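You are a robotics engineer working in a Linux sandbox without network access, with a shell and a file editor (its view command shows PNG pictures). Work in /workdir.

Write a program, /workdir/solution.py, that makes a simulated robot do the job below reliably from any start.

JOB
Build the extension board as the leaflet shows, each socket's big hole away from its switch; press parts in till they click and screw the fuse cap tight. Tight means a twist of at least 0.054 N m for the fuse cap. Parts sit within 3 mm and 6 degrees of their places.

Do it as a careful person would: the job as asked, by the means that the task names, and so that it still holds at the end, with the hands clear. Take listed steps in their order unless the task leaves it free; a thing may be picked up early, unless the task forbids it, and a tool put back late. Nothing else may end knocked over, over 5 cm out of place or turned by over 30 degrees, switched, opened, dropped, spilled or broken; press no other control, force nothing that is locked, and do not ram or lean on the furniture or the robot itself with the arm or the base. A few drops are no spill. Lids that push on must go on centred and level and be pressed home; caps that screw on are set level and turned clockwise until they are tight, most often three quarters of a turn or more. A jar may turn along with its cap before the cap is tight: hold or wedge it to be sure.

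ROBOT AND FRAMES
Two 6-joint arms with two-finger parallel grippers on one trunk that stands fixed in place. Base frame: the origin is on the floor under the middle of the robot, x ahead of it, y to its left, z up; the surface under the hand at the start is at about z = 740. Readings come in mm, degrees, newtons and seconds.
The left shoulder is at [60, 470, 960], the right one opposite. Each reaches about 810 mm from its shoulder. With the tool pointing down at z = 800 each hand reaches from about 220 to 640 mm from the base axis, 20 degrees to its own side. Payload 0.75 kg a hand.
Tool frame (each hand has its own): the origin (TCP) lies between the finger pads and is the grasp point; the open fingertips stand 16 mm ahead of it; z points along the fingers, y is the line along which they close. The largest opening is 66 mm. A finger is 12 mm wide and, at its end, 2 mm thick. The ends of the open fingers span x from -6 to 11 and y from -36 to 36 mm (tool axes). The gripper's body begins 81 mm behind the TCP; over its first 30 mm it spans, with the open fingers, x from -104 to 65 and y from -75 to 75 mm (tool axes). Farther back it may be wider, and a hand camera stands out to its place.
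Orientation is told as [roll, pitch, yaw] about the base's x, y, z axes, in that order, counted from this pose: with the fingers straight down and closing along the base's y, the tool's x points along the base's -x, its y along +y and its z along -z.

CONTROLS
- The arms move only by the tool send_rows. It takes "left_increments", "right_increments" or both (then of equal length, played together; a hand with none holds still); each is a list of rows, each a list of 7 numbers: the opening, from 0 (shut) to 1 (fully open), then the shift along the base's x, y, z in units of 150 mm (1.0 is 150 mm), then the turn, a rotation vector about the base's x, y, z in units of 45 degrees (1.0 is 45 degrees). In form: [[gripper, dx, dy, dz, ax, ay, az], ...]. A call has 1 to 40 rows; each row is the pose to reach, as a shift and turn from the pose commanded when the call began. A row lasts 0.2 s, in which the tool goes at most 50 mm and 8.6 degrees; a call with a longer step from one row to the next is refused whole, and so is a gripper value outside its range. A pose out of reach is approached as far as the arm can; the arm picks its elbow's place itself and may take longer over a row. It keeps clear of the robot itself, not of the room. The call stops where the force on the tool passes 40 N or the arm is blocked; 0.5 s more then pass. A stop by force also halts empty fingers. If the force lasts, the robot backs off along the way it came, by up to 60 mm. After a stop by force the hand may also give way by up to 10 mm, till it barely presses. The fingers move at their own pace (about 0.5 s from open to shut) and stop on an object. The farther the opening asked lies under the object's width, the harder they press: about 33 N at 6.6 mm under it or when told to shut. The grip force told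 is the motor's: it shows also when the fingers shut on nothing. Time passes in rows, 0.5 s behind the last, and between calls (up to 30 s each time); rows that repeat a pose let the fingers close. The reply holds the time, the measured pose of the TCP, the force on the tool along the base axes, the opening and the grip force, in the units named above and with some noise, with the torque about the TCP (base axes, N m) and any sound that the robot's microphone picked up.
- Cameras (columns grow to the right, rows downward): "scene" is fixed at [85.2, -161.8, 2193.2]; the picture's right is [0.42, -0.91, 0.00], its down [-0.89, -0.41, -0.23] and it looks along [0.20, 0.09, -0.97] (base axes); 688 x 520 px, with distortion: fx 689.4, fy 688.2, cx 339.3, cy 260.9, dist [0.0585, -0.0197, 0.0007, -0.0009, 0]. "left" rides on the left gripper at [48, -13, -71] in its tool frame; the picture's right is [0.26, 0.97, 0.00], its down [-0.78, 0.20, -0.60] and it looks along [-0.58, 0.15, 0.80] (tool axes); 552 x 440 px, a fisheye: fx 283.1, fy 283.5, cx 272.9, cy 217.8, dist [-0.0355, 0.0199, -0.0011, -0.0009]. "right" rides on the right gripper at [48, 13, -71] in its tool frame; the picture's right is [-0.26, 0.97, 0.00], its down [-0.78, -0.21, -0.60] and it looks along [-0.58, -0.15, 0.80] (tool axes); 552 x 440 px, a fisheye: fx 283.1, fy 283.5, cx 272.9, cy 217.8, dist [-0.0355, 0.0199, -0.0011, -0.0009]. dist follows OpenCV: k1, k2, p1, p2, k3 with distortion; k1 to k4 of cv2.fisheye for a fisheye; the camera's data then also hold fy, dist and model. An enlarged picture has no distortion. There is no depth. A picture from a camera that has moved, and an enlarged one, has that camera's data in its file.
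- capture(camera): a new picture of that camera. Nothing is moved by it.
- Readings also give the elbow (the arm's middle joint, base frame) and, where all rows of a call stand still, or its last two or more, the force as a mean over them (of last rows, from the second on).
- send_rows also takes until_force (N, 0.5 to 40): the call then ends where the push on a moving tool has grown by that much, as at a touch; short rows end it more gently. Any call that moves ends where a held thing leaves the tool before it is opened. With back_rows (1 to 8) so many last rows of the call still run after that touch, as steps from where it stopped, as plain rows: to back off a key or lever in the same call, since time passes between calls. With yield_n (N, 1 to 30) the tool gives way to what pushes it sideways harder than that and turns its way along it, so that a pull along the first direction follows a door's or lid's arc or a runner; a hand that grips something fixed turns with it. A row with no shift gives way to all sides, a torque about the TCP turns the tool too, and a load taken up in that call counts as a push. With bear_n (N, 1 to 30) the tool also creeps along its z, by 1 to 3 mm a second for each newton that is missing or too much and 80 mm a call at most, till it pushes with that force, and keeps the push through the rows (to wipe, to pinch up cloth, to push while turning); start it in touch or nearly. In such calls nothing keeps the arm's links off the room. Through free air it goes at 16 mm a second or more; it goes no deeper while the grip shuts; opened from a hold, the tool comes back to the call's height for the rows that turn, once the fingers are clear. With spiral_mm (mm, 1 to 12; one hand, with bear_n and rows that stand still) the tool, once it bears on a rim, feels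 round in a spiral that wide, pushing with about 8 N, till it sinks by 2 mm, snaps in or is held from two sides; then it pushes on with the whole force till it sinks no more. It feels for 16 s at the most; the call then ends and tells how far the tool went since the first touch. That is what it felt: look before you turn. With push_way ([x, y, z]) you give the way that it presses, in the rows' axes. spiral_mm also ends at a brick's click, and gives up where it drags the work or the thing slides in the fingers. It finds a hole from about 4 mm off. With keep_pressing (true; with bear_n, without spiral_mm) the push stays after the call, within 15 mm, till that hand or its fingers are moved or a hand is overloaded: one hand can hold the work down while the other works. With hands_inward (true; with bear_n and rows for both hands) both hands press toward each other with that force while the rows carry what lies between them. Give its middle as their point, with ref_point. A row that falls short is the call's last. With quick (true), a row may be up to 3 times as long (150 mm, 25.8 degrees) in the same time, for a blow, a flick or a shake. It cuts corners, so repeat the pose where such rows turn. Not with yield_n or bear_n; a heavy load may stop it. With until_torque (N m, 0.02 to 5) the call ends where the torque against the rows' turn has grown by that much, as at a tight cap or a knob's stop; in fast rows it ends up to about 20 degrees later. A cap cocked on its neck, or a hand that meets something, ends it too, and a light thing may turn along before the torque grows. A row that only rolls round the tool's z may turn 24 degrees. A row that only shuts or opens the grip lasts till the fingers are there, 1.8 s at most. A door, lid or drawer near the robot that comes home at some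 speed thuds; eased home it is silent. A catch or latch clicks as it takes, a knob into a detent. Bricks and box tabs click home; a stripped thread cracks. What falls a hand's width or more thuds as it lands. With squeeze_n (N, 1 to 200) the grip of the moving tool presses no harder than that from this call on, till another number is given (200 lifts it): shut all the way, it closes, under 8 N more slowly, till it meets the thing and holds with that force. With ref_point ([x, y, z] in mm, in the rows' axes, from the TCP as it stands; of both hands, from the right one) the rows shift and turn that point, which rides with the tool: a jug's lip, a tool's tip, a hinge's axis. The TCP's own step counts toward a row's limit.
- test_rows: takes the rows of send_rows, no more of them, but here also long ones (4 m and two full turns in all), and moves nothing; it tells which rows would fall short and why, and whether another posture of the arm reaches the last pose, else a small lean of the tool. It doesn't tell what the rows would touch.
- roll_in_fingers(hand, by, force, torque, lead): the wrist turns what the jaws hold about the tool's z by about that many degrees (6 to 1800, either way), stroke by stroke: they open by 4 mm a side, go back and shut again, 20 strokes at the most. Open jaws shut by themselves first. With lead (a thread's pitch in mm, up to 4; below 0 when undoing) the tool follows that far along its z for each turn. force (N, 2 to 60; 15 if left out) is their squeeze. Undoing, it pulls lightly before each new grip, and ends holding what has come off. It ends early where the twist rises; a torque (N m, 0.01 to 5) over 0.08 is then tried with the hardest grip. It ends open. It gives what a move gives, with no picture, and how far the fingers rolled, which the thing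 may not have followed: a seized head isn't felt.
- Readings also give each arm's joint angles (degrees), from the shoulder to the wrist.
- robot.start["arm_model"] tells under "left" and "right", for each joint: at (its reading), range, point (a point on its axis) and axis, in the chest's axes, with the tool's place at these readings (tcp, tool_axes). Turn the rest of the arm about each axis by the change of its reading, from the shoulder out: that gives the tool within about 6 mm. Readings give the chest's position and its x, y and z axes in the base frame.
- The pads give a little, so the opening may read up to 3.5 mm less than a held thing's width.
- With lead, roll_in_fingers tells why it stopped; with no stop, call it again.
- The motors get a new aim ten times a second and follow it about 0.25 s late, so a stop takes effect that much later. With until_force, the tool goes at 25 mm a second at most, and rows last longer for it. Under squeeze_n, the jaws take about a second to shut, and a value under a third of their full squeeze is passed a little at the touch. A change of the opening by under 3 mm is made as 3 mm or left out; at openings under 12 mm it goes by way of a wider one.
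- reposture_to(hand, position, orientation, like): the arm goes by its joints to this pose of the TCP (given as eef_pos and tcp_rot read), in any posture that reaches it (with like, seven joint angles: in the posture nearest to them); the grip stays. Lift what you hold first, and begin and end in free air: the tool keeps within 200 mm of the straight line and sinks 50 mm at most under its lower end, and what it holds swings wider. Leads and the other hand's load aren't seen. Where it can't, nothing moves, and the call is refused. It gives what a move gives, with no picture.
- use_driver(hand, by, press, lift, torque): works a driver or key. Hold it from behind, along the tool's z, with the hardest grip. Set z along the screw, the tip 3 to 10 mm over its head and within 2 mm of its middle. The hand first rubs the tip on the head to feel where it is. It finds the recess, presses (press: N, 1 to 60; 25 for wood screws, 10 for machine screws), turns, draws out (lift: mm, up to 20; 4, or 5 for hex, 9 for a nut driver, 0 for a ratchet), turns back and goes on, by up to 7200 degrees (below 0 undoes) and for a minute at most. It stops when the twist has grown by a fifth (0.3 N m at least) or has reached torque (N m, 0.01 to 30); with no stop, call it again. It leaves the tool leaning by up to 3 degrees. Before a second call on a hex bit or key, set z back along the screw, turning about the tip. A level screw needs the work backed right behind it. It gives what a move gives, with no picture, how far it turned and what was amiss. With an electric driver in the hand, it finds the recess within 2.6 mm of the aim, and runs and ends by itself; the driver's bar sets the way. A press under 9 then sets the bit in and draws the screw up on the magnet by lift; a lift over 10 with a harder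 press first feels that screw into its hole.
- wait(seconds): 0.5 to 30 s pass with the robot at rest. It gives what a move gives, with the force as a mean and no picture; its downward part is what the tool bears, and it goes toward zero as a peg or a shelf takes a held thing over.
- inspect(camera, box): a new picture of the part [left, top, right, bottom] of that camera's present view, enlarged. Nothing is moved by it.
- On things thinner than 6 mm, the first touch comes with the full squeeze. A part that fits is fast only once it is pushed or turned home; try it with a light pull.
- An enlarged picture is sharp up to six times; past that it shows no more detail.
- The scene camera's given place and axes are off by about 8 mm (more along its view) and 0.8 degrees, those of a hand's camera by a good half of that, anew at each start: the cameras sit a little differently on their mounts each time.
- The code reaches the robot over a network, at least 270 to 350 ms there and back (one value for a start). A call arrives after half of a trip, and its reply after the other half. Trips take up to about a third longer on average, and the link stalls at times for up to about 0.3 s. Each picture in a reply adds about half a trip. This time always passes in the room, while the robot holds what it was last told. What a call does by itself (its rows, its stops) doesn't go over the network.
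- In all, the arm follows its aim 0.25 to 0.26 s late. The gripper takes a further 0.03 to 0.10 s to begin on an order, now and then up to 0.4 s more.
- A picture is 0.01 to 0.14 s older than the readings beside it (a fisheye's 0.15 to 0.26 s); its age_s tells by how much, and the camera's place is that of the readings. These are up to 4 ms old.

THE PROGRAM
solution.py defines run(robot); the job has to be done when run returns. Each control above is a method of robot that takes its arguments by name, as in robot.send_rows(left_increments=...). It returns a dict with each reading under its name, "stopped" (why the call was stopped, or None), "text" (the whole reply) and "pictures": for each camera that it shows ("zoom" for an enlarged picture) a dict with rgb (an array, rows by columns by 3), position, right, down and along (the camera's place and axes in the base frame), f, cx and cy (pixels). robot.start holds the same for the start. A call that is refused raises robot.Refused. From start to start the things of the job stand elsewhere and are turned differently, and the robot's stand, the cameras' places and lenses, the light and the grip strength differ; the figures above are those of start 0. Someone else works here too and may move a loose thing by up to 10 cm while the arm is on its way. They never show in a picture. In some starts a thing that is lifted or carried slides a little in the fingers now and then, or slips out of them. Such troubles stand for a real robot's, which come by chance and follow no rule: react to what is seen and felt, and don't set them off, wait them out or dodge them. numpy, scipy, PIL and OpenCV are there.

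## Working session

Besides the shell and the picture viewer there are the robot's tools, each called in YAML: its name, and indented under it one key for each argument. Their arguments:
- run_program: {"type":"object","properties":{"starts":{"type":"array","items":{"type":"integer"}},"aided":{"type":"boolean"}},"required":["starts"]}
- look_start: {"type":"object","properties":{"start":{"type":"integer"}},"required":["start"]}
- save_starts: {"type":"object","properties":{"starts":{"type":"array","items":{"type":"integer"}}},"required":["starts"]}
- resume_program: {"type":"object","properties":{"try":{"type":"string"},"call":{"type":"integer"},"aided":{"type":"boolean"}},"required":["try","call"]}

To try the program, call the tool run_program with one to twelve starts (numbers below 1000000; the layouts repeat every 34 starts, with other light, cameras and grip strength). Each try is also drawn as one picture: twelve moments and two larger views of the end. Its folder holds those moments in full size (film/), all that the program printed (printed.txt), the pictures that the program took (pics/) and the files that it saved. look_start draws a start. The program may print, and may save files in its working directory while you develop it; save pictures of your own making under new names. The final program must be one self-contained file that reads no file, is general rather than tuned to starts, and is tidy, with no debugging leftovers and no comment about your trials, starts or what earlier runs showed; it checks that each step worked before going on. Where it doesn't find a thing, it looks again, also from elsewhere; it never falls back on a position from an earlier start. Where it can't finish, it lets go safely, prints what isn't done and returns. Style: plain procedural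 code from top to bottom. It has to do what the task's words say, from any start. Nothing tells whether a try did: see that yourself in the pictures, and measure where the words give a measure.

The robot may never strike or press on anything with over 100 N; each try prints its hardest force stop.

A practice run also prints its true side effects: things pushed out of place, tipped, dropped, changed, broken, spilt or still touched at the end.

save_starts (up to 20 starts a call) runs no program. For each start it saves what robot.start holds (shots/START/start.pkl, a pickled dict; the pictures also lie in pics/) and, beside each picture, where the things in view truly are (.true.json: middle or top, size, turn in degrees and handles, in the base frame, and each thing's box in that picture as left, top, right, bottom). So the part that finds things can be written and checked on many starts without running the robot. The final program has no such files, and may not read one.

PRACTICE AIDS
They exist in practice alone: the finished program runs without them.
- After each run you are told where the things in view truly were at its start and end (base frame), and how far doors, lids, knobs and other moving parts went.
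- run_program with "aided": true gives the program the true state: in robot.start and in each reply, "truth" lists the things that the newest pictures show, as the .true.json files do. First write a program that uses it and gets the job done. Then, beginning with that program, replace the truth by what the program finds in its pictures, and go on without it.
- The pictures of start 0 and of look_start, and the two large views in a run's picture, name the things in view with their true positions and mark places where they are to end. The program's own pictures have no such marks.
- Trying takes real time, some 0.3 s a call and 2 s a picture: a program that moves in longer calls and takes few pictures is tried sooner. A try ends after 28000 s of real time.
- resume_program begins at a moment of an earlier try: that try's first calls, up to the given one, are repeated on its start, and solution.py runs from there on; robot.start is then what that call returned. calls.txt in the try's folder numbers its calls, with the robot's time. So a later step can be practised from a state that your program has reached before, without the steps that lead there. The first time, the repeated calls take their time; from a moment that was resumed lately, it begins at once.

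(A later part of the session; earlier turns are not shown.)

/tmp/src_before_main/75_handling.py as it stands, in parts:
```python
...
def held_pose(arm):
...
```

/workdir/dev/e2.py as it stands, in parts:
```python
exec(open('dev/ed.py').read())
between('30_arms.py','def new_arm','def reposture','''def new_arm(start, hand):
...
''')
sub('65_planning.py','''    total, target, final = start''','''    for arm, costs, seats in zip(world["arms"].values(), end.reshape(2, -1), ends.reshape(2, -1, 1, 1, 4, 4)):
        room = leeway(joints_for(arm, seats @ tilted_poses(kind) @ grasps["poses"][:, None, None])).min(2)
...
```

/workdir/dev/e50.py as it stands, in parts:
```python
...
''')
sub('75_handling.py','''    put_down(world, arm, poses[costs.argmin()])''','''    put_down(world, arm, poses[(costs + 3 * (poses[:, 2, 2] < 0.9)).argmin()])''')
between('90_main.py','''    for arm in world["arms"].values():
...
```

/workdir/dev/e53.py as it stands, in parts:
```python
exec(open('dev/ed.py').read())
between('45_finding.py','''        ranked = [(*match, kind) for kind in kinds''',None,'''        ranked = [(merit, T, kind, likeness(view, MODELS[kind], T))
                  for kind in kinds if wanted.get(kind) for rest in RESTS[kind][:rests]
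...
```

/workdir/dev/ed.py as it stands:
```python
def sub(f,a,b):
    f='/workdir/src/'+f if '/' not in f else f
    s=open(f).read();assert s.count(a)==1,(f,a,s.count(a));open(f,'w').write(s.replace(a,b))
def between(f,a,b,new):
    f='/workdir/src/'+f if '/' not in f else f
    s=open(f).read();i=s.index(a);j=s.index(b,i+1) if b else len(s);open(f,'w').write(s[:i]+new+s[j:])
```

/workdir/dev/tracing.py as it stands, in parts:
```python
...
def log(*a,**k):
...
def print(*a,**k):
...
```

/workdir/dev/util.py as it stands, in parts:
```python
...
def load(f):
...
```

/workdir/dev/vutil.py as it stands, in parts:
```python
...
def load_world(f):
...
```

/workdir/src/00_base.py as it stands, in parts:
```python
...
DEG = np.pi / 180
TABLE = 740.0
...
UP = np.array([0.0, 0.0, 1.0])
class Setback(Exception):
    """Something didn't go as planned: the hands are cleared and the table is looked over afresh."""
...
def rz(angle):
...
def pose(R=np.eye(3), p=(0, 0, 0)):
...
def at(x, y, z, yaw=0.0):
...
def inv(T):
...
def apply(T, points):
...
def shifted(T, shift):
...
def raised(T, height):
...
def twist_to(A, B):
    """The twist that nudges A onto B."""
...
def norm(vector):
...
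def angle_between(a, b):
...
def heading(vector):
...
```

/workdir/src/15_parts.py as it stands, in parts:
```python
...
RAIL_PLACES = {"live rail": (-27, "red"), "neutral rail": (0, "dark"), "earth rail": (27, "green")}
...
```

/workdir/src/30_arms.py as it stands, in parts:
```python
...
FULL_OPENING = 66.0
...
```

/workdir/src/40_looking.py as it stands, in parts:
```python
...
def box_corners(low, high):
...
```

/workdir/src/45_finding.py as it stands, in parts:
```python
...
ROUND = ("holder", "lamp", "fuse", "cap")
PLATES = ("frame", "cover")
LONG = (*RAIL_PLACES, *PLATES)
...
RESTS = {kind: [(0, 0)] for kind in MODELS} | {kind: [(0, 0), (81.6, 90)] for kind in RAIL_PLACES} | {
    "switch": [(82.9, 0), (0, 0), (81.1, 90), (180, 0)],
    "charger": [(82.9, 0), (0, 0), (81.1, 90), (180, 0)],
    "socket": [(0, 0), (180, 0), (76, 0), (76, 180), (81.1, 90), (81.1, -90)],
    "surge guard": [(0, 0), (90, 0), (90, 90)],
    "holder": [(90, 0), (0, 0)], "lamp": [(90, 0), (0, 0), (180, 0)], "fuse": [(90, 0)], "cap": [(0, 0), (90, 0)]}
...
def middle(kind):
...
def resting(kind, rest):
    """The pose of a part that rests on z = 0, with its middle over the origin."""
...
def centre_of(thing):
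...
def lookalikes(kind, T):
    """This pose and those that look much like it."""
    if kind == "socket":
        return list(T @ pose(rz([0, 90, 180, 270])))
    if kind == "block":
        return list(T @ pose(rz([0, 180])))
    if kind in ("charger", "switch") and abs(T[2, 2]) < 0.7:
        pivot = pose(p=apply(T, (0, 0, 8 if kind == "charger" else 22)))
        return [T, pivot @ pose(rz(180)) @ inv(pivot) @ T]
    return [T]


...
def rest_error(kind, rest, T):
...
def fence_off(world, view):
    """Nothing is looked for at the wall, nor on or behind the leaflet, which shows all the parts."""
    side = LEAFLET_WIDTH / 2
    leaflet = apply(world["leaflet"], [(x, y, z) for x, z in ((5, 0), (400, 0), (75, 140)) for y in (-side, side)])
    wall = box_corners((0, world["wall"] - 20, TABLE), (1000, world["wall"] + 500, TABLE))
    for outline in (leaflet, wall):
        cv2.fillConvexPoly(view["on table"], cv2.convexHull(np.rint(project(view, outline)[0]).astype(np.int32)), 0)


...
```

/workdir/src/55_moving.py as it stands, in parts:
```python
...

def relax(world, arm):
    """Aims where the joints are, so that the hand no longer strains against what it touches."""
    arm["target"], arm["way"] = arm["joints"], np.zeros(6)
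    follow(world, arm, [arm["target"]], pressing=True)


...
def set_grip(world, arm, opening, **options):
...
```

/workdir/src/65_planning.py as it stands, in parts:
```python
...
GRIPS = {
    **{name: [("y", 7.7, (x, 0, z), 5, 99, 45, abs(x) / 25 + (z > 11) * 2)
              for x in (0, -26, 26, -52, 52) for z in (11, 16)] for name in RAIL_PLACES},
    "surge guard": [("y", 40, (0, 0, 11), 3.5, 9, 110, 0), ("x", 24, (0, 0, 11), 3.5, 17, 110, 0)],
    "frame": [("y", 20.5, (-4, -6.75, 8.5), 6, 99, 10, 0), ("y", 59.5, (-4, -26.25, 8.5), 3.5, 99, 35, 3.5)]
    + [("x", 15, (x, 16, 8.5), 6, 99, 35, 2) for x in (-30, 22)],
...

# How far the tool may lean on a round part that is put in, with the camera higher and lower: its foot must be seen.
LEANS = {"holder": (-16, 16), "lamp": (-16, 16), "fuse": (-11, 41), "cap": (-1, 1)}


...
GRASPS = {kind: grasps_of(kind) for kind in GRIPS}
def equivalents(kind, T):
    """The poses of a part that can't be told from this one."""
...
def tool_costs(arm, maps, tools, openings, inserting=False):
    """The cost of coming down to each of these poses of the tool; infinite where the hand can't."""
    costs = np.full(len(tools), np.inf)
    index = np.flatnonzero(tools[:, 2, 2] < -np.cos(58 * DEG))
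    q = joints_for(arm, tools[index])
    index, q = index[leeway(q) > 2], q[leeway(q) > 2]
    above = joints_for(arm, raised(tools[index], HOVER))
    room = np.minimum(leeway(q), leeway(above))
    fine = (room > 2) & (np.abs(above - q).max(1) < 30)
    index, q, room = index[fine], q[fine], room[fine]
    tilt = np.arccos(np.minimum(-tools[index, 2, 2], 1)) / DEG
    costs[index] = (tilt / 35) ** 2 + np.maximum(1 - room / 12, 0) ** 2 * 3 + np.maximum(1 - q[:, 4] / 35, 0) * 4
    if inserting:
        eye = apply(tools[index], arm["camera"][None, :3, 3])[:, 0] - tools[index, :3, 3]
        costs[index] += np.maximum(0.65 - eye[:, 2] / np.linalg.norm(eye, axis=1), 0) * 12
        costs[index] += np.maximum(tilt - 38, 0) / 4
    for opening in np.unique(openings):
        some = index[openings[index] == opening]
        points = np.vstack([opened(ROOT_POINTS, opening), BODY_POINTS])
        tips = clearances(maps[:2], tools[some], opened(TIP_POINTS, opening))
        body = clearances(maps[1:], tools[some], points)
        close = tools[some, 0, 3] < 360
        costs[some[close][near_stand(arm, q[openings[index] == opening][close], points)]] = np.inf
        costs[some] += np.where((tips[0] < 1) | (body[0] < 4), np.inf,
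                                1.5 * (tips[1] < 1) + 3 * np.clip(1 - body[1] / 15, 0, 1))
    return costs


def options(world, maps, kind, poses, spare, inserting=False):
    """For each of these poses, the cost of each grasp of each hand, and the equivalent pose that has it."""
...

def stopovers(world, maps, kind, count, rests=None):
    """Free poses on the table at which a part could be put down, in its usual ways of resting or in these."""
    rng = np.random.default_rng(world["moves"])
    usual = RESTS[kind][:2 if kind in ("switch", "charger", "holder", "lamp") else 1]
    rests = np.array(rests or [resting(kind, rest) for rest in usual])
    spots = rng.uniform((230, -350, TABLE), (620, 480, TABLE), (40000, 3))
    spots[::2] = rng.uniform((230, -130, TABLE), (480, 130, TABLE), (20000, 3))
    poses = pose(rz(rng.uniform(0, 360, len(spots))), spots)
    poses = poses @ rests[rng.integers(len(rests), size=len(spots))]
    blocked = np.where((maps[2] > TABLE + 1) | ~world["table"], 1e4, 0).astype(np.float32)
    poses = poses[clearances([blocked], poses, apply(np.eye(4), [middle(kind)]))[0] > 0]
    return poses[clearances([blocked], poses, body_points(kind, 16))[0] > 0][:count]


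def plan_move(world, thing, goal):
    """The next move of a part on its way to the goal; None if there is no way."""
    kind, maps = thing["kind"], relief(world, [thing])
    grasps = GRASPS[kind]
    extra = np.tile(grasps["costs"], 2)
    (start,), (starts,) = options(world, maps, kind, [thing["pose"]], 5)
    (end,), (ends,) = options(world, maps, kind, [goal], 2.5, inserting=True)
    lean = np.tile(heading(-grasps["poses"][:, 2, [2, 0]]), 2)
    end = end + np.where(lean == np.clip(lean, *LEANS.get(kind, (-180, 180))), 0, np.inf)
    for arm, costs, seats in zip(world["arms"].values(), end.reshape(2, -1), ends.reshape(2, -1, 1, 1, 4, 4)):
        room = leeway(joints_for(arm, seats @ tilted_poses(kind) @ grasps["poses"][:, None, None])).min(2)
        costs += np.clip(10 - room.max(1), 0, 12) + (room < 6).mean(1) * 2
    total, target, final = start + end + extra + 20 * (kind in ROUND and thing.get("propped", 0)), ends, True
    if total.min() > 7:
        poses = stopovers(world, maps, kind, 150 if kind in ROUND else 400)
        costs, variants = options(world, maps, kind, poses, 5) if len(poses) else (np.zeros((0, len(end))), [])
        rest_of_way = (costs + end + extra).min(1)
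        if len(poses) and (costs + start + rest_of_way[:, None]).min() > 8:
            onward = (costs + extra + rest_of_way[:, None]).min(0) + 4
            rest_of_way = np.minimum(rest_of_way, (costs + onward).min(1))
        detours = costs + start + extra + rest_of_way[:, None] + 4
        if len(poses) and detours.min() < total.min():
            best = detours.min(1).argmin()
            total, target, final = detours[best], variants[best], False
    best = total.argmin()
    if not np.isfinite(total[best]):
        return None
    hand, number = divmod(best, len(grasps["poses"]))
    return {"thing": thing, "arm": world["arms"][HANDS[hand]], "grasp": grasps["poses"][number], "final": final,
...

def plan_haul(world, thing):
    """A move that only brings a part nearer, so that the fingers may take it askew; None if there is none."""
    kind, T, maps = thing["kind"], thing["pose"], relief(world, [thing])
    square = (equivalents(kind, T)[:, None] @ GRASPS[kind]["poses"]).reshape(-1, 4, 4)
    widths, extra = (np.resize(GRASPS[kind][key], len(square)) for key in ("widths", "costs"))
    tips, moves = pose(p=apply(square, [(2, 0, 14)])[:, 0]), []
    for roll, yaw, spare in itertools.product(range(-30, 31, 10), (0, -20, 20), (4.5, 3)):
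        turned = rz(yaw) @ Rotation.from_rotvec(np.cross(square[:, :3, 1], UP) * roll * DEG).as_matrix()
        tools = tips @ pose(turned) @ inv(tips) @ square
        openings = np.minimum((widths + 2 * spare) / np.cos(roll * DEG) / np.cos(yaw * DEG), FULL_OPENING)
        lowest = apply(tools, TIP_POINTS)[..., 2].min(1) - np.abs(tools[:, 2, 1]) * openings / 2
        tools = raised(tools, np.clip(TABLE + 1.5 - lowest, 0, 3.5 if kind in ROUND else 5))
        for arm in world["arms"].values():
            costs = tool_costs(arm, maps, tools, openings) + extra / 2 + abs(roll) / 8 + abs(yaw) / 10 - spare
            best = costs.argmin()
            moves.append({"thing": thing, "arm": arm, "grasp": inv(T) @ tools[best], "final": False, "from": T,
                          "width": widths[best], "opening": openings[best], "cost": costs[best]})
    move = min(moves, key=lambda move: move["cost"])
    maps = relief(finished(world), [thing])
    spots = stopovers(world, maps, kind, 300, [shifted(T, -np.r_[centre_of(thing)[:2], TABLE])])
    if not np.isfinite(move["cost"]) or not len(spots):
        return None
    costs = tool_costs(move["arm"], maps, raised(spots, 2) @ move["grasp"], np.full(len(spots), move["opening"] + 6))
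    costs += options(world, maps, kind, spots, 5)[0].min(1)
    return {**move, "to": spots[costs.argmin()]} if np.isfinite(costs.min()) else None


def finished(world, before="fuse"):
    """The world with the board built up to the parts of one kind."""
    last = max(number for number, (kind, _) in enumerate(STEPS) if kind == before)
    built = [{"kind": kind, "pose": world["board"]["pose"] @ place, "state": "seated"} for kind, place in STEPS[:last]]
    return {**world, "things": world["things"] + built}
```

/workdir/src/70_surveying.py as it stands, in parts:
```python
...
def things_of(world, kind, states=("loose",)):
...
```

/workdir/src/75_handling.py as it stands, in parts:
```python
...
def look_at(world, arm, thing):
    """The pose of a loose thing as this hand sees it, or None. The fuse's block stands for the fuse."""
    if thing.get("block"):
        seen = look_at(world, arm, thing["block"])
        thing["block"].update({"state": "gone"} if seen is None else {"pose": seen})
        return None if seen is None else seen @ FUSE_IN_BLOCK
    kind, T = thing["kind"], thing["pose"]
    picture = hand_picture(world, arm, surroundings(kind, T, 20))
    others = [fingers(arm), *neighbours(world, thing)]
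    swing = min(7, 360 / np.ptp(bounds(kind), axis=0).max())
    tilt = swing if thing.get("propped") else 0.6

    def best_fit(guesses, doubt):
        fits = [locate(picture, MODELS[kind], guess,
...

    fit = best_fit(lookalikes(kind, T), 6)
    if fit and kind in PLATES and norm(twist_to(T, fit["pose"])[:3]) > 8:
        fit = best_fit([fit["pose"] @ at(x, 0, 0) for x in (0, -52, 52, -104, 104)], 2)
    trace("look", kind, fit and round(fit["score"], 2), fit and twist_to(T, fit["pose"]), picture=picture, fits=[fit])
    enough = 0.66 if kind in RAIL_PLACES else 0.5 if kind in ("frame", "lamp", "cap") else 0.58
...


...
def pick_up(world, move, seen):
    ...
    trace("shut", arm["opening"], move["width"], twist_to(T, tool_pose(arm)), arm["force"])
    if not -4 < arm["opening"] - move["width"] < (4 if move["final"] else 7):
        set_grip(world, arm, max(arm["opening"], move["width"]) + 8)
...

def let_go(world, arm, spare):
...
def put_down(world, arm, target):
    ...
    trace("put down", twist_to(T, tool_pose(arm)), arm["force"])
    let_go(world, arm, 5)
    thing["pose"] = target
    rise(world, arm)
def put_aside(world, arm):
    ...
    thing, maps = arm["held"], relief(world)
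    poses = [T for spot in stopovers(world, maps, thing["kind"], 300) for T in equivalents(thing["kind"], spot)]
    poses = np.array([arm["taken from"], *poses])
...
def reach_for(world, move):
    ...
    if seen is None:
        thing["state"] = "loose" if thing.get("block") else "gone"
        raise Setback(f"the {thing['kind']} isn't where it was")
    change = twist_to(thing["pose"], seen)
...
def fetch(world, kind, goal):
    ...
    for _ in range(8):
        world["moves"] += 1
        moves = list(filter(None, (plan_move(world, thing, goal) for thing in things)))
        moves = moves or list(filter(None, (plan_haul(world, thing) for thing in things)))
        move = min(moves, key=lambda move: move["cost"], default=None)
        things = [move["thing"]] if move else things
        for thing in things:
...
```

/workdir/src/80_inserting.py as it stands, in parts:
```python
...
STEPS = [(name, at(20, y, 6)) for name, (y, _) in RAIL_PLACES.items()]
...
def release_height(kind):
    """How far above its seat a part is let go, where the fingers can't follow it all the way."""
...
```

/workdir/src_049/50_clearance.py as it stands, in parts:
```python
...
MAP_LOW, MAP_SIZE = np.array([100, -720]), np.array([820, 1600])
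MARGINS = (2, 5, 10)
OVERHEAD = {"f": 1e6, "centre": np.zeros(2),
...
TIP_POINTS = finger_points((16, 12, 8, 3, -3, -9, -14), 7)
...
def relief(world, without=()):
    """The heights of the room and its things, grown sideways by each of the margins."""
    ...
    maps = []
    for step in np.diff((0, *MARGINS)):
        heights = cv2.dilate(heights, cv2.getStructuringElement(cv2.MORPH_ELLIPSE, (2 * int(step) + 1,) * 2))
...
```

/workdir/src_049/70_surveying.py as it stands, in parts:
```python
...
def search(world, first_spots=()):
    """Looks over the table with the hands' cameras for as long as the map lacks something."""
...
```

```bash
cd /workdir && python3 - <<'EOF'
exec(open('dev/ed.py').read())
between('65_planning.py','def plan_haul','def finished','''def plan_haul(world, thing):
    """A move that only brings a part nearer, or None. The fingers may come askew: it turns as they shut."""
    kind, T, maps = thing["kind"], thing["pose"], relief(world)
    square = (equivalents(kind, T)[:, None] @ GRASPS[kind]["poses"]).reshape(-1, 4, 4)
    widths, extra = (np.resize(GRASPS[kind][key], len(square)) for key in ("widths", "costs"))
    most_yaw = np.where(np.abs(square[:, :3, 1] @ T[:3, 2]) > 0.5, 9, 45) if kind in ROUND else 27
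    tips, move = pose(p=apply(square, [(2, 0, 14)])[:, 0]), {"cost": np.inf}
    for roll, yaw, spare in itertools.product((0, 10, -10, 20, -20, 30, -30), range(-45, 46, 9), (3, 6, 10)):
        askew = abs(roll) / 6 + np.where(abs(yaw) > most_yaw, np.inf, 2.5 * abs(yaw) / most_yaw) + spare / 10
        if askew.min() > move["cost"]:
            continue
        rolled = Rotation.from_rotvec(np.cross(square[:, :3, 1], UP) * roll * DEG).as_matrix()
        tools, swing = tips @ pose(rolled) @ inv(tips) @ square, tips @ pose(rz(yaw)) @ inv(tips)
        openings = np.minimum(widths / np.cos(roll * DEG) / np.cos(yaw * DEG) + 2 * spare, FULL_OPENING)
        lowest = apply(tools, TIP_POINTS)[..., 2].min(1) - np.abs(tools[:, 2, 1]) * openings / 2
        tools = raised(tools, np.clip(TABLE + 1.5 - lowest, 0, 3.5 if kind in ROUND else 5))
        for arm in world["arms"].values():
            costs = tool_costs(arm, maps, swing @ tools, openings) + extra / 2 + askew
            best = costs.argmin()
            if costs[best] < move["cost"]:
                move = {"thing": thing, "arm": arm, "grasp": inv(T) @ tools[best], "from": swing[best] @ T,
                        "final": False, "width": widths[best], "opening": openings[best], "cost": costs[best], "dev": (roll, yaw, spare)}
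    maps = relief(finished(world), [thing])
    rests = None if thing.get("block") or thing.get("propped") else [shifted(T, -np.r_[centre_of(thing)[:2], TABLE])]
    spots = stopovers(world, maps, kind, 300, rests)
    if not np.isfinite(move["cost"]) or not len(spots):
        return None
    spots = np.array([variant for spot in spots for variant in equivalents(kind, spot)[:1 if rests else None]])
    costs = tool_costs(move["arm"], maps, raised(spots, 2) @ move["grasp"], np.full(len(spots), move["width"] + 14))
    costs += options(world, maps, kind, spots, 5)[0].min(1)
    return {**move, "to": spots[costs.argmin()]} if np.isfinite(costs.min()) else None


def next_move(world, things, goal=None):
    """The best move of any of these parts: on its way to the goal if that can be, else nearer; or None."""
    plans = [lambda room, thing: plan_move(room, thing, goal)] * (goal is not None) + [plan_haul]
    world["moves"] += 1
    for plan, room in itertools.product(plans, (world, {**world, "margins": TIGHT_MARGINS})):
        moves = list(filter(None, (plan(room, thing) for thing in things)))
        if moves:
            return min(moves, key=lambda move: move["cost"])
    return None


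''')
sub('50_clearance.py','MARGINS = (2, 5, 10)','MARGINS, TIGHT_MARGINS = (2, 5, 10), (1, 2, 6)')
sub('50_clearance.py','np.diff((0, *MARGINS))','np.diff((0, *world.get("margins", MARGINS)))')
between('75_handling.py','''        world["moves"] += 1
        moves =''','''        things = [move''','''        move = next_move(world, things, goal)
''')
sub('75_handling.py','''            world["moves"] += 1
            move = plan_haul(world, thing)
''','''            move = next_move(world, [thing])
''')
sub('65_planning.py','np.maximum(tilt - 38, 0) / 4','np.maximum(tilt - 35, 0) / 4')
sub('65_planning.py','if total.min() > 7:','if total.min() > 5:')
sub('65_planning.py','rest_of_way[:, None] + 4','rest_of_way[:, None] + 3.5')
sub('75_handling.py','''        thing["state"] = "loose" if thing.get("block") else "gone"
''','''        thing["state"] = "loose" if thing.get("block") else "dropped" if thing.get("proven") else "gone"
''')
sub('45_finding.py','''        return list(T @ pose(rz([0, 90, 180, 270])))
''','''        return list(T @ pose(rz(np.arange(0, 360, 45))))
    if kind in RAIL_PLACES and T[2, 2] < 0.7:
        return [T, at(*apply(T, middle(kind))[:2], TABLE, heading(T[:3, 0]))]
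''')
sub('75_handling.py','''    if fit and kind in PLATES and norm(twist_to(T, fit["pose"])[:3]) > 8:
        fit = best_fit([fit["pose"] @ at(x, 0, 0) for x in (0, -52, 52, -104, 104)], 2)
''','''    if fit and kind in LONG and (norm(twist_to(T, fit["pose"])[:3]) > 8 or fit["score"] < 0.75):
        fit = best_fit([fit["pose"] @ at(x, 0, 0) for x in range(-104, 105, 13)], 4)
''')
sub('45_finding.py','''    """Nothing is looked for at the wall, nor on or behind the leaflet, which shows all the parts."""''','''    """Nothing is looked for at the robot's stand or the wall, nor on or behind the leaflet, which shows all parts."""''')
sub('45_finding.py','''    for outline in (leaflet, wall):''','''    for outline in (leaflet, wall, box_corners((0, -700, TABLE), (190, 900, TABLE))):''')
EOF
cat > /tmp/t.py <<'EOF'
exec(open('/workdir/dev/vutil.py').read())
import re
for run in sys.argv[1:]:
    w=load_world('runs/%s/ck_cal.pkl'%run)
    L=open('runs/%s/log.txt'%run).read().split('=====')[0].split('\n')
    i=next(i for i,l in enumerate(L) if ' plan ' in l);n=int(re.search(r'#(\d+)',L[i+1]).group(1))
    for things in (pickle.load(open('runs/%s/p%03d.pkl'%(run,n),'rb'))['things'],w['things']):
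        w['things']=things;w['board']=things[0]
        for thing in [t for t in things if t['kind'] in GRIPS and not t.get('block') and t['kind'] not in LONG]:
            if options(w,relief(finished(w,thing['kind']),[thing]),thing['kind'],[thing['pose']],5)[0].min()<5.5: continue
            t0=time.time();m=next_move(w,[thing])
            print(run,thing['kind'],thing['pose'][:2,3].round(),m and (m['arm']['hand'],m['dev'],round(m['cost'],1),m['width'],round(m['opening']),round(angle_between(-(m['from']@m['grasp'])[:3,2],UP))),round(time.time()-t0))
        print('--')
EOF
python3 /tmp/t.py 051_start16 051_start3 054_start13 062_start50 062_start63 062_start64 062_start67
```

```text
051_start16 switch [642. 107.] ('left', (0, 27, 10), np.float64(10.3), np.int64(29), 53, 41) 2
--
--
051_start3 lamp [612. 149.] ('left', (10, -36, 10), np.float64(8.3), np.int64(14), 38, 22) 1
051_start3 switch [577.  77.] ('left', (0, -27, 10), np.float64(4.7), np.int64(30), 54, 27) 1
--
--
054_start13 holder [560. -20.] ('right', (10, 0, 10), np.float64(7.4), np.float64(36.0), 57, 31) 1
--
--
062_start50 switch [643.  78.] ('left', (0, 18, 10), np.float64(8.0), np.int64(29), 50, 36) 1
--
--
062_start63 holder [575.  -2.] ('right', (0, -9, 6), np.float64(7.5), np.float64(19.6), 32, 45) 1
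--
--
062_start64 switch [540. -52.] ('right', (0, -9, 10), np.float64(4.8), np.int64(29), 49, 21) 1
062_start64 holder [609.  10.] ('right', (0, -45, 10), np.float64(9.2), np.float64(19.6), 48, 45) 1
--
062_start64 holder [654.  74.] None 1
--
062_start67 switch [ 701. -182.] ('right', (10, -18, 10), np.float64(7.8), np.int64(29), 51, 40) 2
--
--
```

```bash
cd /workdir && python3 - <<'EOF'
exec(open('dev/ed.py').read())
sub('65_planning.py',', "dev": (roll, yaw, spare)}','}')
sub('75_handling.py','(4 if move["final"] else 7)','(4 if move["final"] else 9)')
EOF
cat > dev/dropper.py <<'EOF'
_hover=hover_over
def hover_over(world,arm,place):
    _hover(world,arm,place)
    k=arm['held']['kind']
    if DROPS.get(k):
        DROPS[k]-=1;t=arm['held'];t['pose'],t['state'],arm['held']=held_pose(arm),'dropped',None
        set_grip(world,arm,arm['opening']+15)
        raise Setback('test: let go of the '+k)
EOF
printf "WHICH=6\nDROPS={'fuse':2,'cap':2}\n" > dev/which.py; ./build.sh dev/dbg.py dev/which.py dev/dropper.py dev/r_drop.py
```

```text
(no output)
```

resume_program:
  try: "054_start6"
  call: 859

```text
start 6: the program ran to its end; ended at 3606 s after 867 calls; force stops 2, the hardest at 40 N; side effects: none; picture: runs/063_start6/film.png
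truly, at the start (base frame, mm): board shell middle [484.0, 135.0, 757.0], turned -93.0 degrees; earth rail middle [460.0, 439.0, 748.0], turned -98.0 degrees; neutral rail middle [373.0, 454.0, 748.0], turned -101.0 degrees; live rail middle [286.0, 447.0, 748.0], turned -86.0 degrees; cartridge fuse middle [606.0, 55.0, 760.0], turned -94.0 degrees; surge guard middle [656.0, -135.0, 748.0], turned -67.0 degrees; grid frame middle [613.0, 536.0, 746.0], turned -63.0 degrees; socket module middle [368.0, 242.0, 754.0], turned -170.0 degrees; switch module middle [432.0, -248.0, 751.0], turned 46.0 degrees; socket module middle [372.0, 154.0, 754.0], turned -78.0 degrees; switch module middle [308.0, -219.0, 751.0], turned -161.0 degrees; socket module middle [350.0, 73.0, 754.0], turned 97.0 degrees; switch module middle [390.0, -50.0, 751.0], turned -15.0 degrees; socket module middle [303.0, -35.0, 754.0], turned 68.0 degrees; switch module middle [523.0, -336.0, 751.0], turned -115.0 degrees; charging module middle [397.0, -318.0, 751.0], turned -85.0 degrees
truly, at the end (base frame, mm): board shell middle [490.0, 133.0, 757.0], turned -91.0 degrees; cartridge fuse middle [331.0, 64.0, 743.0], turned -32.0 degrees; grid frame middle [490.0, 133.0, 775.0], turned -91.0 degrees; socket module middle [512.0, 32.0, 778.0], turned -91.0 degrees; switch module middle [459.0, 85.0, 778.0], turned 88.0 degrees; socket module middle [513.0, 84.0, 778.0], turned -91.0 degrees; switch module middle [461.0, 189.0, 778.0], turned -91.0 degrees; socket module middle [514.0, 136.0, 778.0], turned -91.0 degrees; switch module middle [460.0, 137.0, 778.0], turned 88.0 degrees; socket module middle [515.0, 188.0, 778.0], turned -91.0 degrees; switch module middle [458.0, 33.0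, 778.0], turned -90.0 degrees; charging module middle [516.0, 238.0, 778.0], turned 88.0 degrees; pilot lamp middle [461.0, 219.0, 779.0], turned -1.0 degrees; fuse holder middle [462.0, 246.0, 782.0], turned 66.0 degrees; cover plate middle [490.0, 133.0, 785.0], turned -91.0 degrees; fuse cap middle [289.0, -124.0, 752.0], turned -62.0 degrees
Setback: test: let go of the fuse.
Setback: the fuse doesn't come into a good grip.
Setback: the fuse doesn't come into a good grip.
Setback: the fuse doesn't come into a good grip.
Setback: the fuse doesn't come into a good grip.
Setback: the left arm was stopped: stopped in row 1 (left hand): the force on the tool passed its limit at 40 N (the readings are from after the stop); the commanded pose is now the measured one.
Setback: the fuse doesn't come into a good grip.
Setback: the left arm was stopped: stopped in row 1 (left hand): the force on the tool passed its limit at 40 N (the readings are from after the stop); the commanded pose is now the measured one.
Not done: fuse, cap.
```

```bash
cd /workdir; python3 dev/lg.py 063_start6 17 0 60 'plan|look|shut|grasp|put|Setb|found|round|ROBOT|in hand' | cut -c1-130
```

```text
[922] plan fuse left True 7.2 6 16 [616.6 70.2 744.] [467.6 259.6 788.6] tilts [30 30] 
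[925] look block 0.8 [-1.9 .14 .36 -.11 .34 -0.] #14
[928] at grasp [-0.4 -.17 -.12 .25 .15 -.11] [-1.2 1.4 1.8] 
[929] shut 4.7 6 [.04 -.61 -.32 .02 -.05 -.18] [5. -2.8 4.2] 
[931] in hand fuse [.84 .91 .85] [-.14 -.13 -.24 .18 -.09 -.01] #15
[933] in hand fuse [.99 .91 .89] [-.14 -.13 -.24 .18 -.09 -.01] #16
Setback: test: let go of the fuse.
[943] found {'fuse': 1} ['fuse' [498. 334.] .69] #18
[945] look fuse .91 [-1.1 -2.1 -.12 -0.1 .06 .67] #19
[945] plan fuse left False 2.5 6 18 [496.9 332.1 742.9] [339.6 139.1 742.9] tilts [14 14] 
[947] look fuse .96 [-0.2 .48 .12 .03 0.1 -.16] #20
[951] at grasp [-1.5 -.02 -.84 .29 .56 -.18] [-1.7 0.2 1.9] 
[952] shut 4.7 6 [-0.1 -.41 -.77 .23 .15 -.08] [-1.2 0.9 2.9] 
[954] in hand fuse [.42 .89 .84] [-.88 -.93 -.81 .04 .71 -0.4] #21
[956] in hand fuse [.92 .91 .87] [-.88 -.93 -.81 .04 .71 -0.4] #22
[958] put down [-.87 -2.5 .73 -.01 -.21 -.18] [-2.6 4.4 10.6] 
[960] plan fuse left False 0.6 6 18 [339.6 139.1 742.9] [332.1 137.4 742.9] tilts [0 0] 
[962] look fuse .88 [-.99 -2.8 .32 0.1 -.06 -.38] #23
[965] at grasp [1.9 .74 -.25 -.02 -.18 .39] [0.5 -0.8 2.2] 
[966] shut 4.7 6 [1.5 1.3 -.79 .22 0. .29] [-0.3 -0.7 6.4] 
[968] in hand fuse [1.0 .95 0.9] [-0. -0. 0. -0. -0. 0.] #24
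[970] in hand fuse [.63 .89 .82] [.23 -.43 -.12 .23 0.3 -.12] #25
[972] put down [1.3 -.96 0.7 -.03 .18 .07] [-0.7 2.6 11.1] 
[974] plan fuse left False 0.6 6 18 [332.1 137.4 742.9] [342.6 228.8 742.9] tilts [0 0] 
[976] look fuse .93 [1.4 -.95 .08 -.03 .21 -.18] #26
[981] at grasp [-.29 .24 -.21 .05 0.1 .15] [0.5 -0.6 1.8] 
[982] shut 4.7 6 [-.69 .16 -.43 .03 0.2 .15] [-0.2 -0.7 5.1] 
[984] in hand fuse [.76 .83 .76] [.21 -.25 -0.6 .35 .61 -.27] #27
[986] in hand fuse [0.8 .88 .86] [.29 -.11 -.64 .02 .38 -.21] #28
[988] put down [-.14 -1.5 .11 .14 .21 -.06] [-3.2 2.7 13.] 
[990] plan fuse left False 0.6 6 18 [342.6 228.8 742.9] [345.1 139.9 742.9] tilts [0 0] 
[992] look fuse .87 [.04 -1.9 .21 .04 .14 -.18] #29
[995] at grasp [-.74 -.71 .01 -.03 0.3 -.06] [0.7 -0.3 1.7] 
[996] shut 4.7 6 [-1.2 -.99 -0.1 -.12 .36 -.05] [-0.2 0.3 6.1] 
[998] in hand fuse [0.7 .88 .84] [.58 -.03 -0.5 .06 0.6 .13] #30
[1000] in hand fuse [.98 .92 .87] [.58 -.03 -0.5 .06 0.6 .13] #31
[1002] put down [-1.1 -2.3 .47 .11 -.15 -.24] [-2.2 3.5 12.3] 
[1004] plan fuse left False 0.6 6 18 [345.1 139.9 742.9] [624.5 390.8 742.9] tilts [0 0] 
[1006] look fuse .88 [-.77 -2.6 .23 .15 -.06 .15] #32
[1010] at grasp [.26 1.1 -.09 .05 -0. .23] [1.1 -0.2 1.8] 
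[1011] shut 4.7 6 [.65 1.4 -.39 -.04 -.01 .03] [0.6 -0.7 5.9] 
[1013] in hand fuse [.64 0.9 .85] [.44 -.11 -.61 -.39 .82 -.04] #33
[1016] in hand fuse [1. .94 0.9] [.44 -.11 -.61 -.39 .82 -.04] #34
[1018] put down [-.34 -.74 .54 .03 -.16 .11] [-5.3 0. 8.3] 
[1020] plan fuse left False 0.6 6 18 [624.5 390.8 742.9] [340.3 107.8 742.9] tilts [0 0] 
[1022] look fuse .87 [-.33 -1.0 .02 .03 -.06 .21] #35
[1027] at grasp [-.67 -.29 -.23 -.02 .14 .05] [-1.4 0.3 1.5] 
[1028] shut 4.7 6 [-.26 -.22 -.69 .04 -.05 -.06] [5.8 0.2 8.3] 
[1030] in hand fuse [.54 .96 .91] [-.29 -.47 -0.6 .04 .47 -.74] #36
[1032] in hand fuse [0.9 .93 .86] [-.35 -.32 -0.8 .25 .68 -0.2] #37
[1034] put down [.75 -2.6 .88 -.43 -.19 -.54] [0.1 2. 8.2] 
[1036] plan fuse left False 0.6 6 18 [340.3 107.8 742.9] [384.5 201.1 742.9] tilts [0 0] 
[1038] look fuse .91 [.37 -2.2 0.2 -0.2 .03 -1.0] #38
[1043] at grasp [.23 .26 .56 .01 -0.3 -.02] [0. -0.2 1.6] 
[1044] shut 4.7 6 [-.06 0.3 .23 .02 -.16 -.32] [1.1 -1. 5.4] 
[1046] in hand fuse [.67 .95 .85] [.32 -.16 -.68 .31 .54 -.19] #39
[1048] in hand fuse [1.0 .96 0.8] [.32 -.16 -.68 .31 .54 -.19] #40
[1050] put down [1.3 -1.4 .39 -.34 -.37 -0.1] [-1.4 1.6 11.6] 
[1052] plan fuse left False 0.6 6 18 [384.5 201.1 742.9] [307.6 68.4 742.9] tilts [0 0] 
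[1054] look fuse .88 [1.1 -1.4 .06 -.23 -.17 -.55] #41
367 lines
```

```bash
cd /workdir && grep -B5 "^Setback: the left arm" runs/063_start6/log.txt | cut -c1-170; python3 - <<'EOF'
exec(open('dev/ed.py').read())
sub('65_planning.py','''# How far the tool may lean on a round part that is put in, with the camera higher and lower: its foot must be seen.
LEANS = {"holder": (-16, 16), "lamp": (-16, 16), "fuse": (-11, 41), "cap": (-1, 1)}
''','''# How far the tool should lean on a round part that is put in, with the camera higher and lower, and the cost of
# leaning farther: the camera has to see the part's foot, and the wrist has to turn the cap about its axis.
LEANS = {"holder": (-16, 16, 12), "lamp": (-16, 16, 12), "fuse": (-11, 41, 12), "cap": (-1, 1, np.inf)}
''')
sub('65_planning.py','''    end = end + np.where(lean == np.clip(lean, *LEANS.get(kind, (-180, 180))), 0, np.inf)
''','''    least, most, penalty = LEANS.get(kind, (0, 0, 0))
    end = end + np.where((least <= lean) & (lean <= most), 0, penalty)
''')
EOF
cat > /tmp/t.py <<'EOF'
exec(open('/workdir/dev/vutil.py').read())
def show(m): return m and (m['arm']['hand'],m['final'],round(m['cost'],1),m['from'][:3,3].round(),m['to'][:3,3].round(),[round(angle_between(-(m[e]@m['grasp'])[:3,2],UP)) for e in('from','to')],round(float(heading(-m['grasp'][2,[2,0]]))))
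for run in ('062_start63','061_start6','062_start61','062_start50','062_start57'):
    w=load_world('runs/%s/ck_done16.pkl'%run);goal=raised(w['board']['pose']@STEPS[17][1],release_height('fuse'))
    f=things_of(w,'fuse')[0];print(run,show(next_move(w,[f],goal)))
    f['block']=None
    for x,y,yaw in((497,332,20),(340,139,100),(300,-200,250)):
        f['pose']=at(x,y,TABLE,yaw)@resting('fuse',(90,0));t0=time.time();print('   ',show(next_move(w,[f],goal)),round(time.time()-t0))
    c=things_of(w,'cap')[0];goal=raised(w['board']['pose']@STEPS[18][1],release_height('cap'))
    for r in (90,180):
        c['pose']=at(340,100,TABLE,40)@resting('cap',(r,0));print('  cap',r,show(next_move(w,[c],goal)))
EOF
python3 /tmp/t.py
```

```text
[1471] shut 4.7 6 [-0.8   1.05 -1.35  0.15  0.49  0.02] [ 0.4 -1.4  5.3] 
[1473] in hand fuse [0.54 0.9  0.83] [-0.32 -0.2  -0.56  0.04  0.33 -0.27] #121
[1475] in hand fuse [0.81 0.93 0.85] [-0.14 -0.28 -0.54  0.41  0.49  0.01] #122
[1477] put down [-1.31 -1.34  0.68 -0.17 -0.2  -0.07] [-1.8  4.4  7.5] 
[1478] ROBOT send_rows stopped in row 1 (left hand): the force on the tool passed its limit at 40 N (the readings are from after the stop); the commanded pose is now the 
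Setback: the left arm was stopped: stopped in row 1 (left hand): the force on the tool passed its limit at 40 N (the readings are from after the stop); the commanded pose
--
[1715] shut 4.7 6 [ 0.61  1.58 -0.44  0.07  0.05 -0.03] [-1.1  0.4  6.1] 
[1717] in hand fuse [0.61 0.91 0.89] [ 0.59 -0.26 -0.36 -0.03  0.44 -0.29] #171
[1720] in hand fuse [0.91 0.92 0.87] [ 0.6  -0.27 -0.53  0.24  0.55 -0.13] #172
[1722] put down [ 0.11  1.76  0.35 -0.07  0.13  0.06] [-4.1  4.3  9.4] 
[1723] ROBOT send_rows stopped in row 1 (left hand): the force on the tool passed its limit at 40 N (the readings are from after the stop); the commanded pose is now the 
Setback: the left arm was stopped: stopped in row 1 (left hand): the force on the tool passed its limit at 40 N (the readings are from after the stop); the commanded pose
062_start63 ('left', True, np.float64(8.0), array([591.,  44., 744.]), array([475., 209., 789.]), [25, 25], 25)
    ('left', True, np.float64(21.3), array([482., 327., 743.]), array([475., 209., 789.]), [40, 50], -50) 0
    ('left', True, np.float64(18.7), array([343., 123., 743.]), array([475., 209., 789.]), [45, 45], -45) 0
    ('right', False, np.float64(21.5), array([ 305., -185.,  743.]), array([378., -34., 743.]), [5, 5], -95) 0
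  cap 90 ('left', False, np.float64(0.6), array([331.,  93., 751.]), array([383., 206., 751.]), [0, 0], 90)
  cap 180 None
061_start6 ('left', True, np.float64(6.5), array([617.,  70., 744.]), array([465., 261., 789.]), [30, 30], 30)
    ('left', False, np.float64(21.4), array([482., 327., 743.]), array([335., 143., 743.]), [0, 0], 90) 0
    ('left', True, np.float64(18.3), array([343., 123., 743.]), array([465., 261., 789.]), [45, 45], -45) 0
    ('right', False, np.float64(21.8), array([ 305., -185.,  743.]), array([376., -16., 743.]), [5, 5], -95) 0
  cap 90 ('left', False, np.float64(0.6), array([331.,  93., 751.]), array([332., 150., 751.]), [0, 0], 90)
  cap 180 None
062_start61 ('left', True, np.float64(4.1), array([570.,  29., 744.]), array([415., 196., 789.]), [25, 25], 25)
    ('left', True, np.float64(20.6), array([482., 327., 743.]), array([415., 196., 789.]), [40, 50], -50) 0
    ('left', True, np.float64(18.8), array([343., 123., 743.]), array([415., 196., 789.]), [45, 45], -45) 0
    ('right', False, np.float64(21.7), array([ 305., -185.,  743.]), array([ 394., -132.,  743.]), [5, 5], -95) 0
  cap 90 ('left', False, np.float64(0.8), array([331.,  93., 751.]), array([437., 458., 751.]), [15, 15], -105)
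  cap 180 None
062_start50 ('left', True, np.float64(3.1), array([591., 100., 744.]), array([461., 270., 789.]), [15, 15], 15)
    ('left', True, np.float64(21.6), array([482., 327., 743.]), array([461., 270., 789.]), [35, 55], -55) 0
    ('left', True, np.float64(18.5), array([343., 123., 743.]), array([461., 270., 789.]), [45, 45], -45) 0
    ('right', False, np.float64(21.4), array([ 305., -185.,  743.]), array([395., -22., 743.]), [0, 0], -90) 0
  cap 90 ('left', False, np.float64(0.6), array([331.,  93., 751.]), array([472., 434., 751.]), [0, 0], 90)
  cap 180 None
062_start57 ('left', True, np.float64(0.2), array([549., 104., 744.]), array([401., 239., 789.]), [10, 10], -10)
    ('left', True, np.float64(20.4), array([482., 327., 743.]), array([401., 239., 789.]), [40, 50], -50) 0
    ('left', False, np.float64(26.1), array([343., 123., 743.]), array([515., 289., 743.]), [15, 15], -75) 0
    ('right', False, np.float64(22.0), array([ 305., -185.,  743.]), array([365., -67., 743.]), [5, 5], -95) 0
  cap 90 ('left', False, np.float64(3.6), array([327., 100., 751.]), array([462., 311., 751.]), [20, 20], -110)
  cap 180 None
```

```bash
cd /workdir && cat > /tmp/t.py <<'EOF'
exec(open('/workdir/dev/vutil.py').read())
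w=load_world('runs/062_start61/ck_done16.pkl');c=things_of(w,'cap')[0];maps=relief(w,[c])
lean=np.tile(heading(-GRASPS['cap']['poses'][:,2,[2,0]]),2)
for r in (90,0):
    best=np.min([options(w,maps,'cap',[at(340,100,TABLE,y)@resting('cap',(r,0))],5)[0][0] for y in range(0,360,45)],0)
    print(r,sorted({int(round(l)):round(b,1) for l,b in zip(lean,best) if np.isfinite(b)}.items()))
goal=raised(w['board']['pose']@STEPS[18][1],release_height('cap'))
def show(m): return m and (m['arm']['hand'],m['final'],round(m['cost'],1),m['from'][:3,3].round(),m['to'][:3,3].round(),[round(angle_between(-(m[e]@m['grasp'])[:3,2],UP)) for e in('from','to')])
for y in range(0,360,45):
    c['pose']=at(340,100,TABLE,y)@resting('cap',(90,0));print(y,show(plan_move(w,c,goal)))
EOF
python3 /tmp/t.py | sed 's/np.float64//g'
```

```text
90 [(-110, (0.4)), (-105, (0.7)), (-100, (3.5)), (-95, (0.0)), (-90, (0.0)), (-85, (0.0)), (-80, (2.5)), (-75, (0.3)), (-70, (0.3)), (-65, (0.5)), (-60, (1.4)), (-55, (2.3)), (-50, (2.6)), (-45, (3.1)), (-40, (2.5)), (45, (3.4)), (50, (5.6)), (55, (3.2)), (60, (1.4)), (65, (0.5)), (70, (0.4)), (75, (0.6)), (80, (1.0)), (85, (0.0)), (90, (0.0)), (95, (0.0)), (100, (0.1)), (105, (1.4)), (110, (0.9))]
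0 [(-45, (2.8)), (-40, (5.6)), (-35, (2.9)), (-30, (1.3)), (-25, (0.5)), (-20, (0.3)), (-15, (0.6)), (-10, (2.3)), (-5, (0.0)), (0, (0.0)), (5, (0.0)), (10, (1.6)), (15, (0.2)), (20, (0.3)), (25, (0.5)), (30, (0.7)), (35, (1.0)), (40, (1.3)), (45, (1.7)), (50, (5.3)), (55, (7.1))]
0 None
45 None
90 None
135 None
180 ('left', False, (8.0), array([352., 100., 751.]), array([508., 325., 740.]), [45, 45])
225 ('left', False, (6.8), array([348., 108., 751.]), array([508., 325., 740.]), [40, 50])
270 ('right', False, (11.2), array([340., 112., 751.]), array([250.,  80., 740.]), [40, 50])
315 None
```

```bash
cd /workdir && python3 - <<'EOF'
exec(open('dev/ed.py').read())
between('65_planning.py','def stopovers','    spots = rng.uniform','''def usual_rests(kind):
    return [resting(kind, rest) for rest in RESTS[kind][:2 if kind in ("switch", "charger", "holder", "lamp") else 1]]


def stopovers(world, maps, kind, count, rests):
    """Free poses on the table at which a part could be put down, in these ways of resting."""
    rng, rests = np.random.default_rng(world["moves"]), np.array(rests)
''')
sub('65_planning.py','''        poses = stopovers(world, maps, kind, 150 if kind in ROUND else 400)
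''','''        rests = usual_rests(kind)
        if min(rest_error(kind, rest, thing["pose"]) for rest in rests) > 0.7 and not thing.get("block"):
            rests = [resting(kind, rest) for rest in RESTS[kind]]
        poses = stopovers(world, maps, kind, 150 if kind in ROUND else 400, rests)
''')
between('65_planning.py','''    rests = None if thing.get("block")''','''    costs = tool_costs(move["arm"]''','''    rests = [shifted(T, -np.r_[centre_of(thing)[:2], TABLE])]
    spots = stopovers(world, maps, kind, 300, usual_rests(kind) if thing.get("block") or thing.get("propped") else rests)
    if not np.isfinite(move["cost"]) or not len(spots):
        return None
''')
sub('75_handling.py','stopovers(world, maps, thing["kind"], 300) for T in equivalents(thing["kind"], spot)]','''stopovers(world, maps, thing["kind"], 300, usual_rests(thing["kind"]))
             for T in equivalents(thing["kind"], spot)]''')
sub('75_handling.py','''    let_go(world, arm, 5)
''','''    relax(world, arm)
    let_go(world, arm, 5)
''')
EOF
cat > /tmp/t.py <<'EOF'
exec(open('/workdir/dev/vutil.py').read())
def show(m): return m and (m['arm']['hand'][0],m['final'],round(float(m['cost']),1),m['to'][:2,3].round().tolist(),round(float(np.arccos(m['to'][2,2])/DEG)),[round(angle_between(-(m[e]@m['grasp'])[:3,2],UP)) for e in('from','to')])
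for kind,step in (('cap',18),('socket',8),('switch',12),('charger',5),('lamp',15),('holder',14),('surge guard',3)):
  for rest in RESTS[kind]:
    out=[]
    for y in (0,130,250):
        w=load_world('runs/062_start61/ck_done%d.pkl'%(step-1));c=things_of(w,kind)[0]
        goal=raised(w['board']['pose']@STEPS[step][1],release_height(kind))
        sp=stopovers(w,relief(w,[c]),kind,50,[resting(kind,rest)]);sp=min(sp,key=lambda T:norm(T[:2,3]-(330,330)))
        c['pose']=at(*sp[:2,3],TABLE,y)@resting(kind,rest)
        for n in range(6):
            m=next_move(w,[c],goal)
            if m is None or m['final']: break
            c['pose']=m['to']
        out.append((n,m and m['final']))
    print(kind,rest,out,flush=True)
EOF
timeout 560 python3 /tmp/t.py
```

```text
cap (0, 0) [(0, True), (0, True), (0, True)]
cap (90, 0) [(1, True), (2, True), (2, True)]
socket (0, 0) [(0, True), (0, True), (0, True)]
socket (180, 0) [(0, None), (0, None), (0, None)]
socket (76, 0) [(0, True), (1, True), (0, True)]
socket (76, 180) [(1, True), (1, True), (1, True)]
socket (81.1, 90) [(1, True), (2, True), (1, True)]
socket (81.1, -90) [(1, True), (2, True), (1, True)]
switch (82.9, 0) [(1, True), (1, True), (0, True)]
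switch (0, 0) [(0, True), (0, True), (0, True)]
switch (81.1, 90) [(1, True), (1, True), (0, True)]
switch (180, 0) [(0, None), (0, None), (0, None)]
charger (82.9, 0) [(1, True), (1, True), (1, True)]
charger (0, 0) [(0, True), (0, True), (0, True)]
charger (81.1, 90) [(1, True), (1, True), (0, True)]
charger (180, 0) [(0, None), (0, None), (0, None)]
lamp (90, 0) [(1, True), (2, True), (1, True)]
lamp (0, 0) [(0, True), (0, True), (0, True)]
lamp (180, 0) [(0, None), (0, None), (0, None)]
holder (90, 0) [(1, True), (2, True), (2, True)]
holder (0, 0) [(0, True), (0, True), (0, True)]
surge guard (0, 0) [(0, True), (0, True), (0, True)]
surge guard (90, 0) [(1, True), (2, True), (2, True)]
surge guard (90, 90) [(1, True), (2, True), (1, True)]
```

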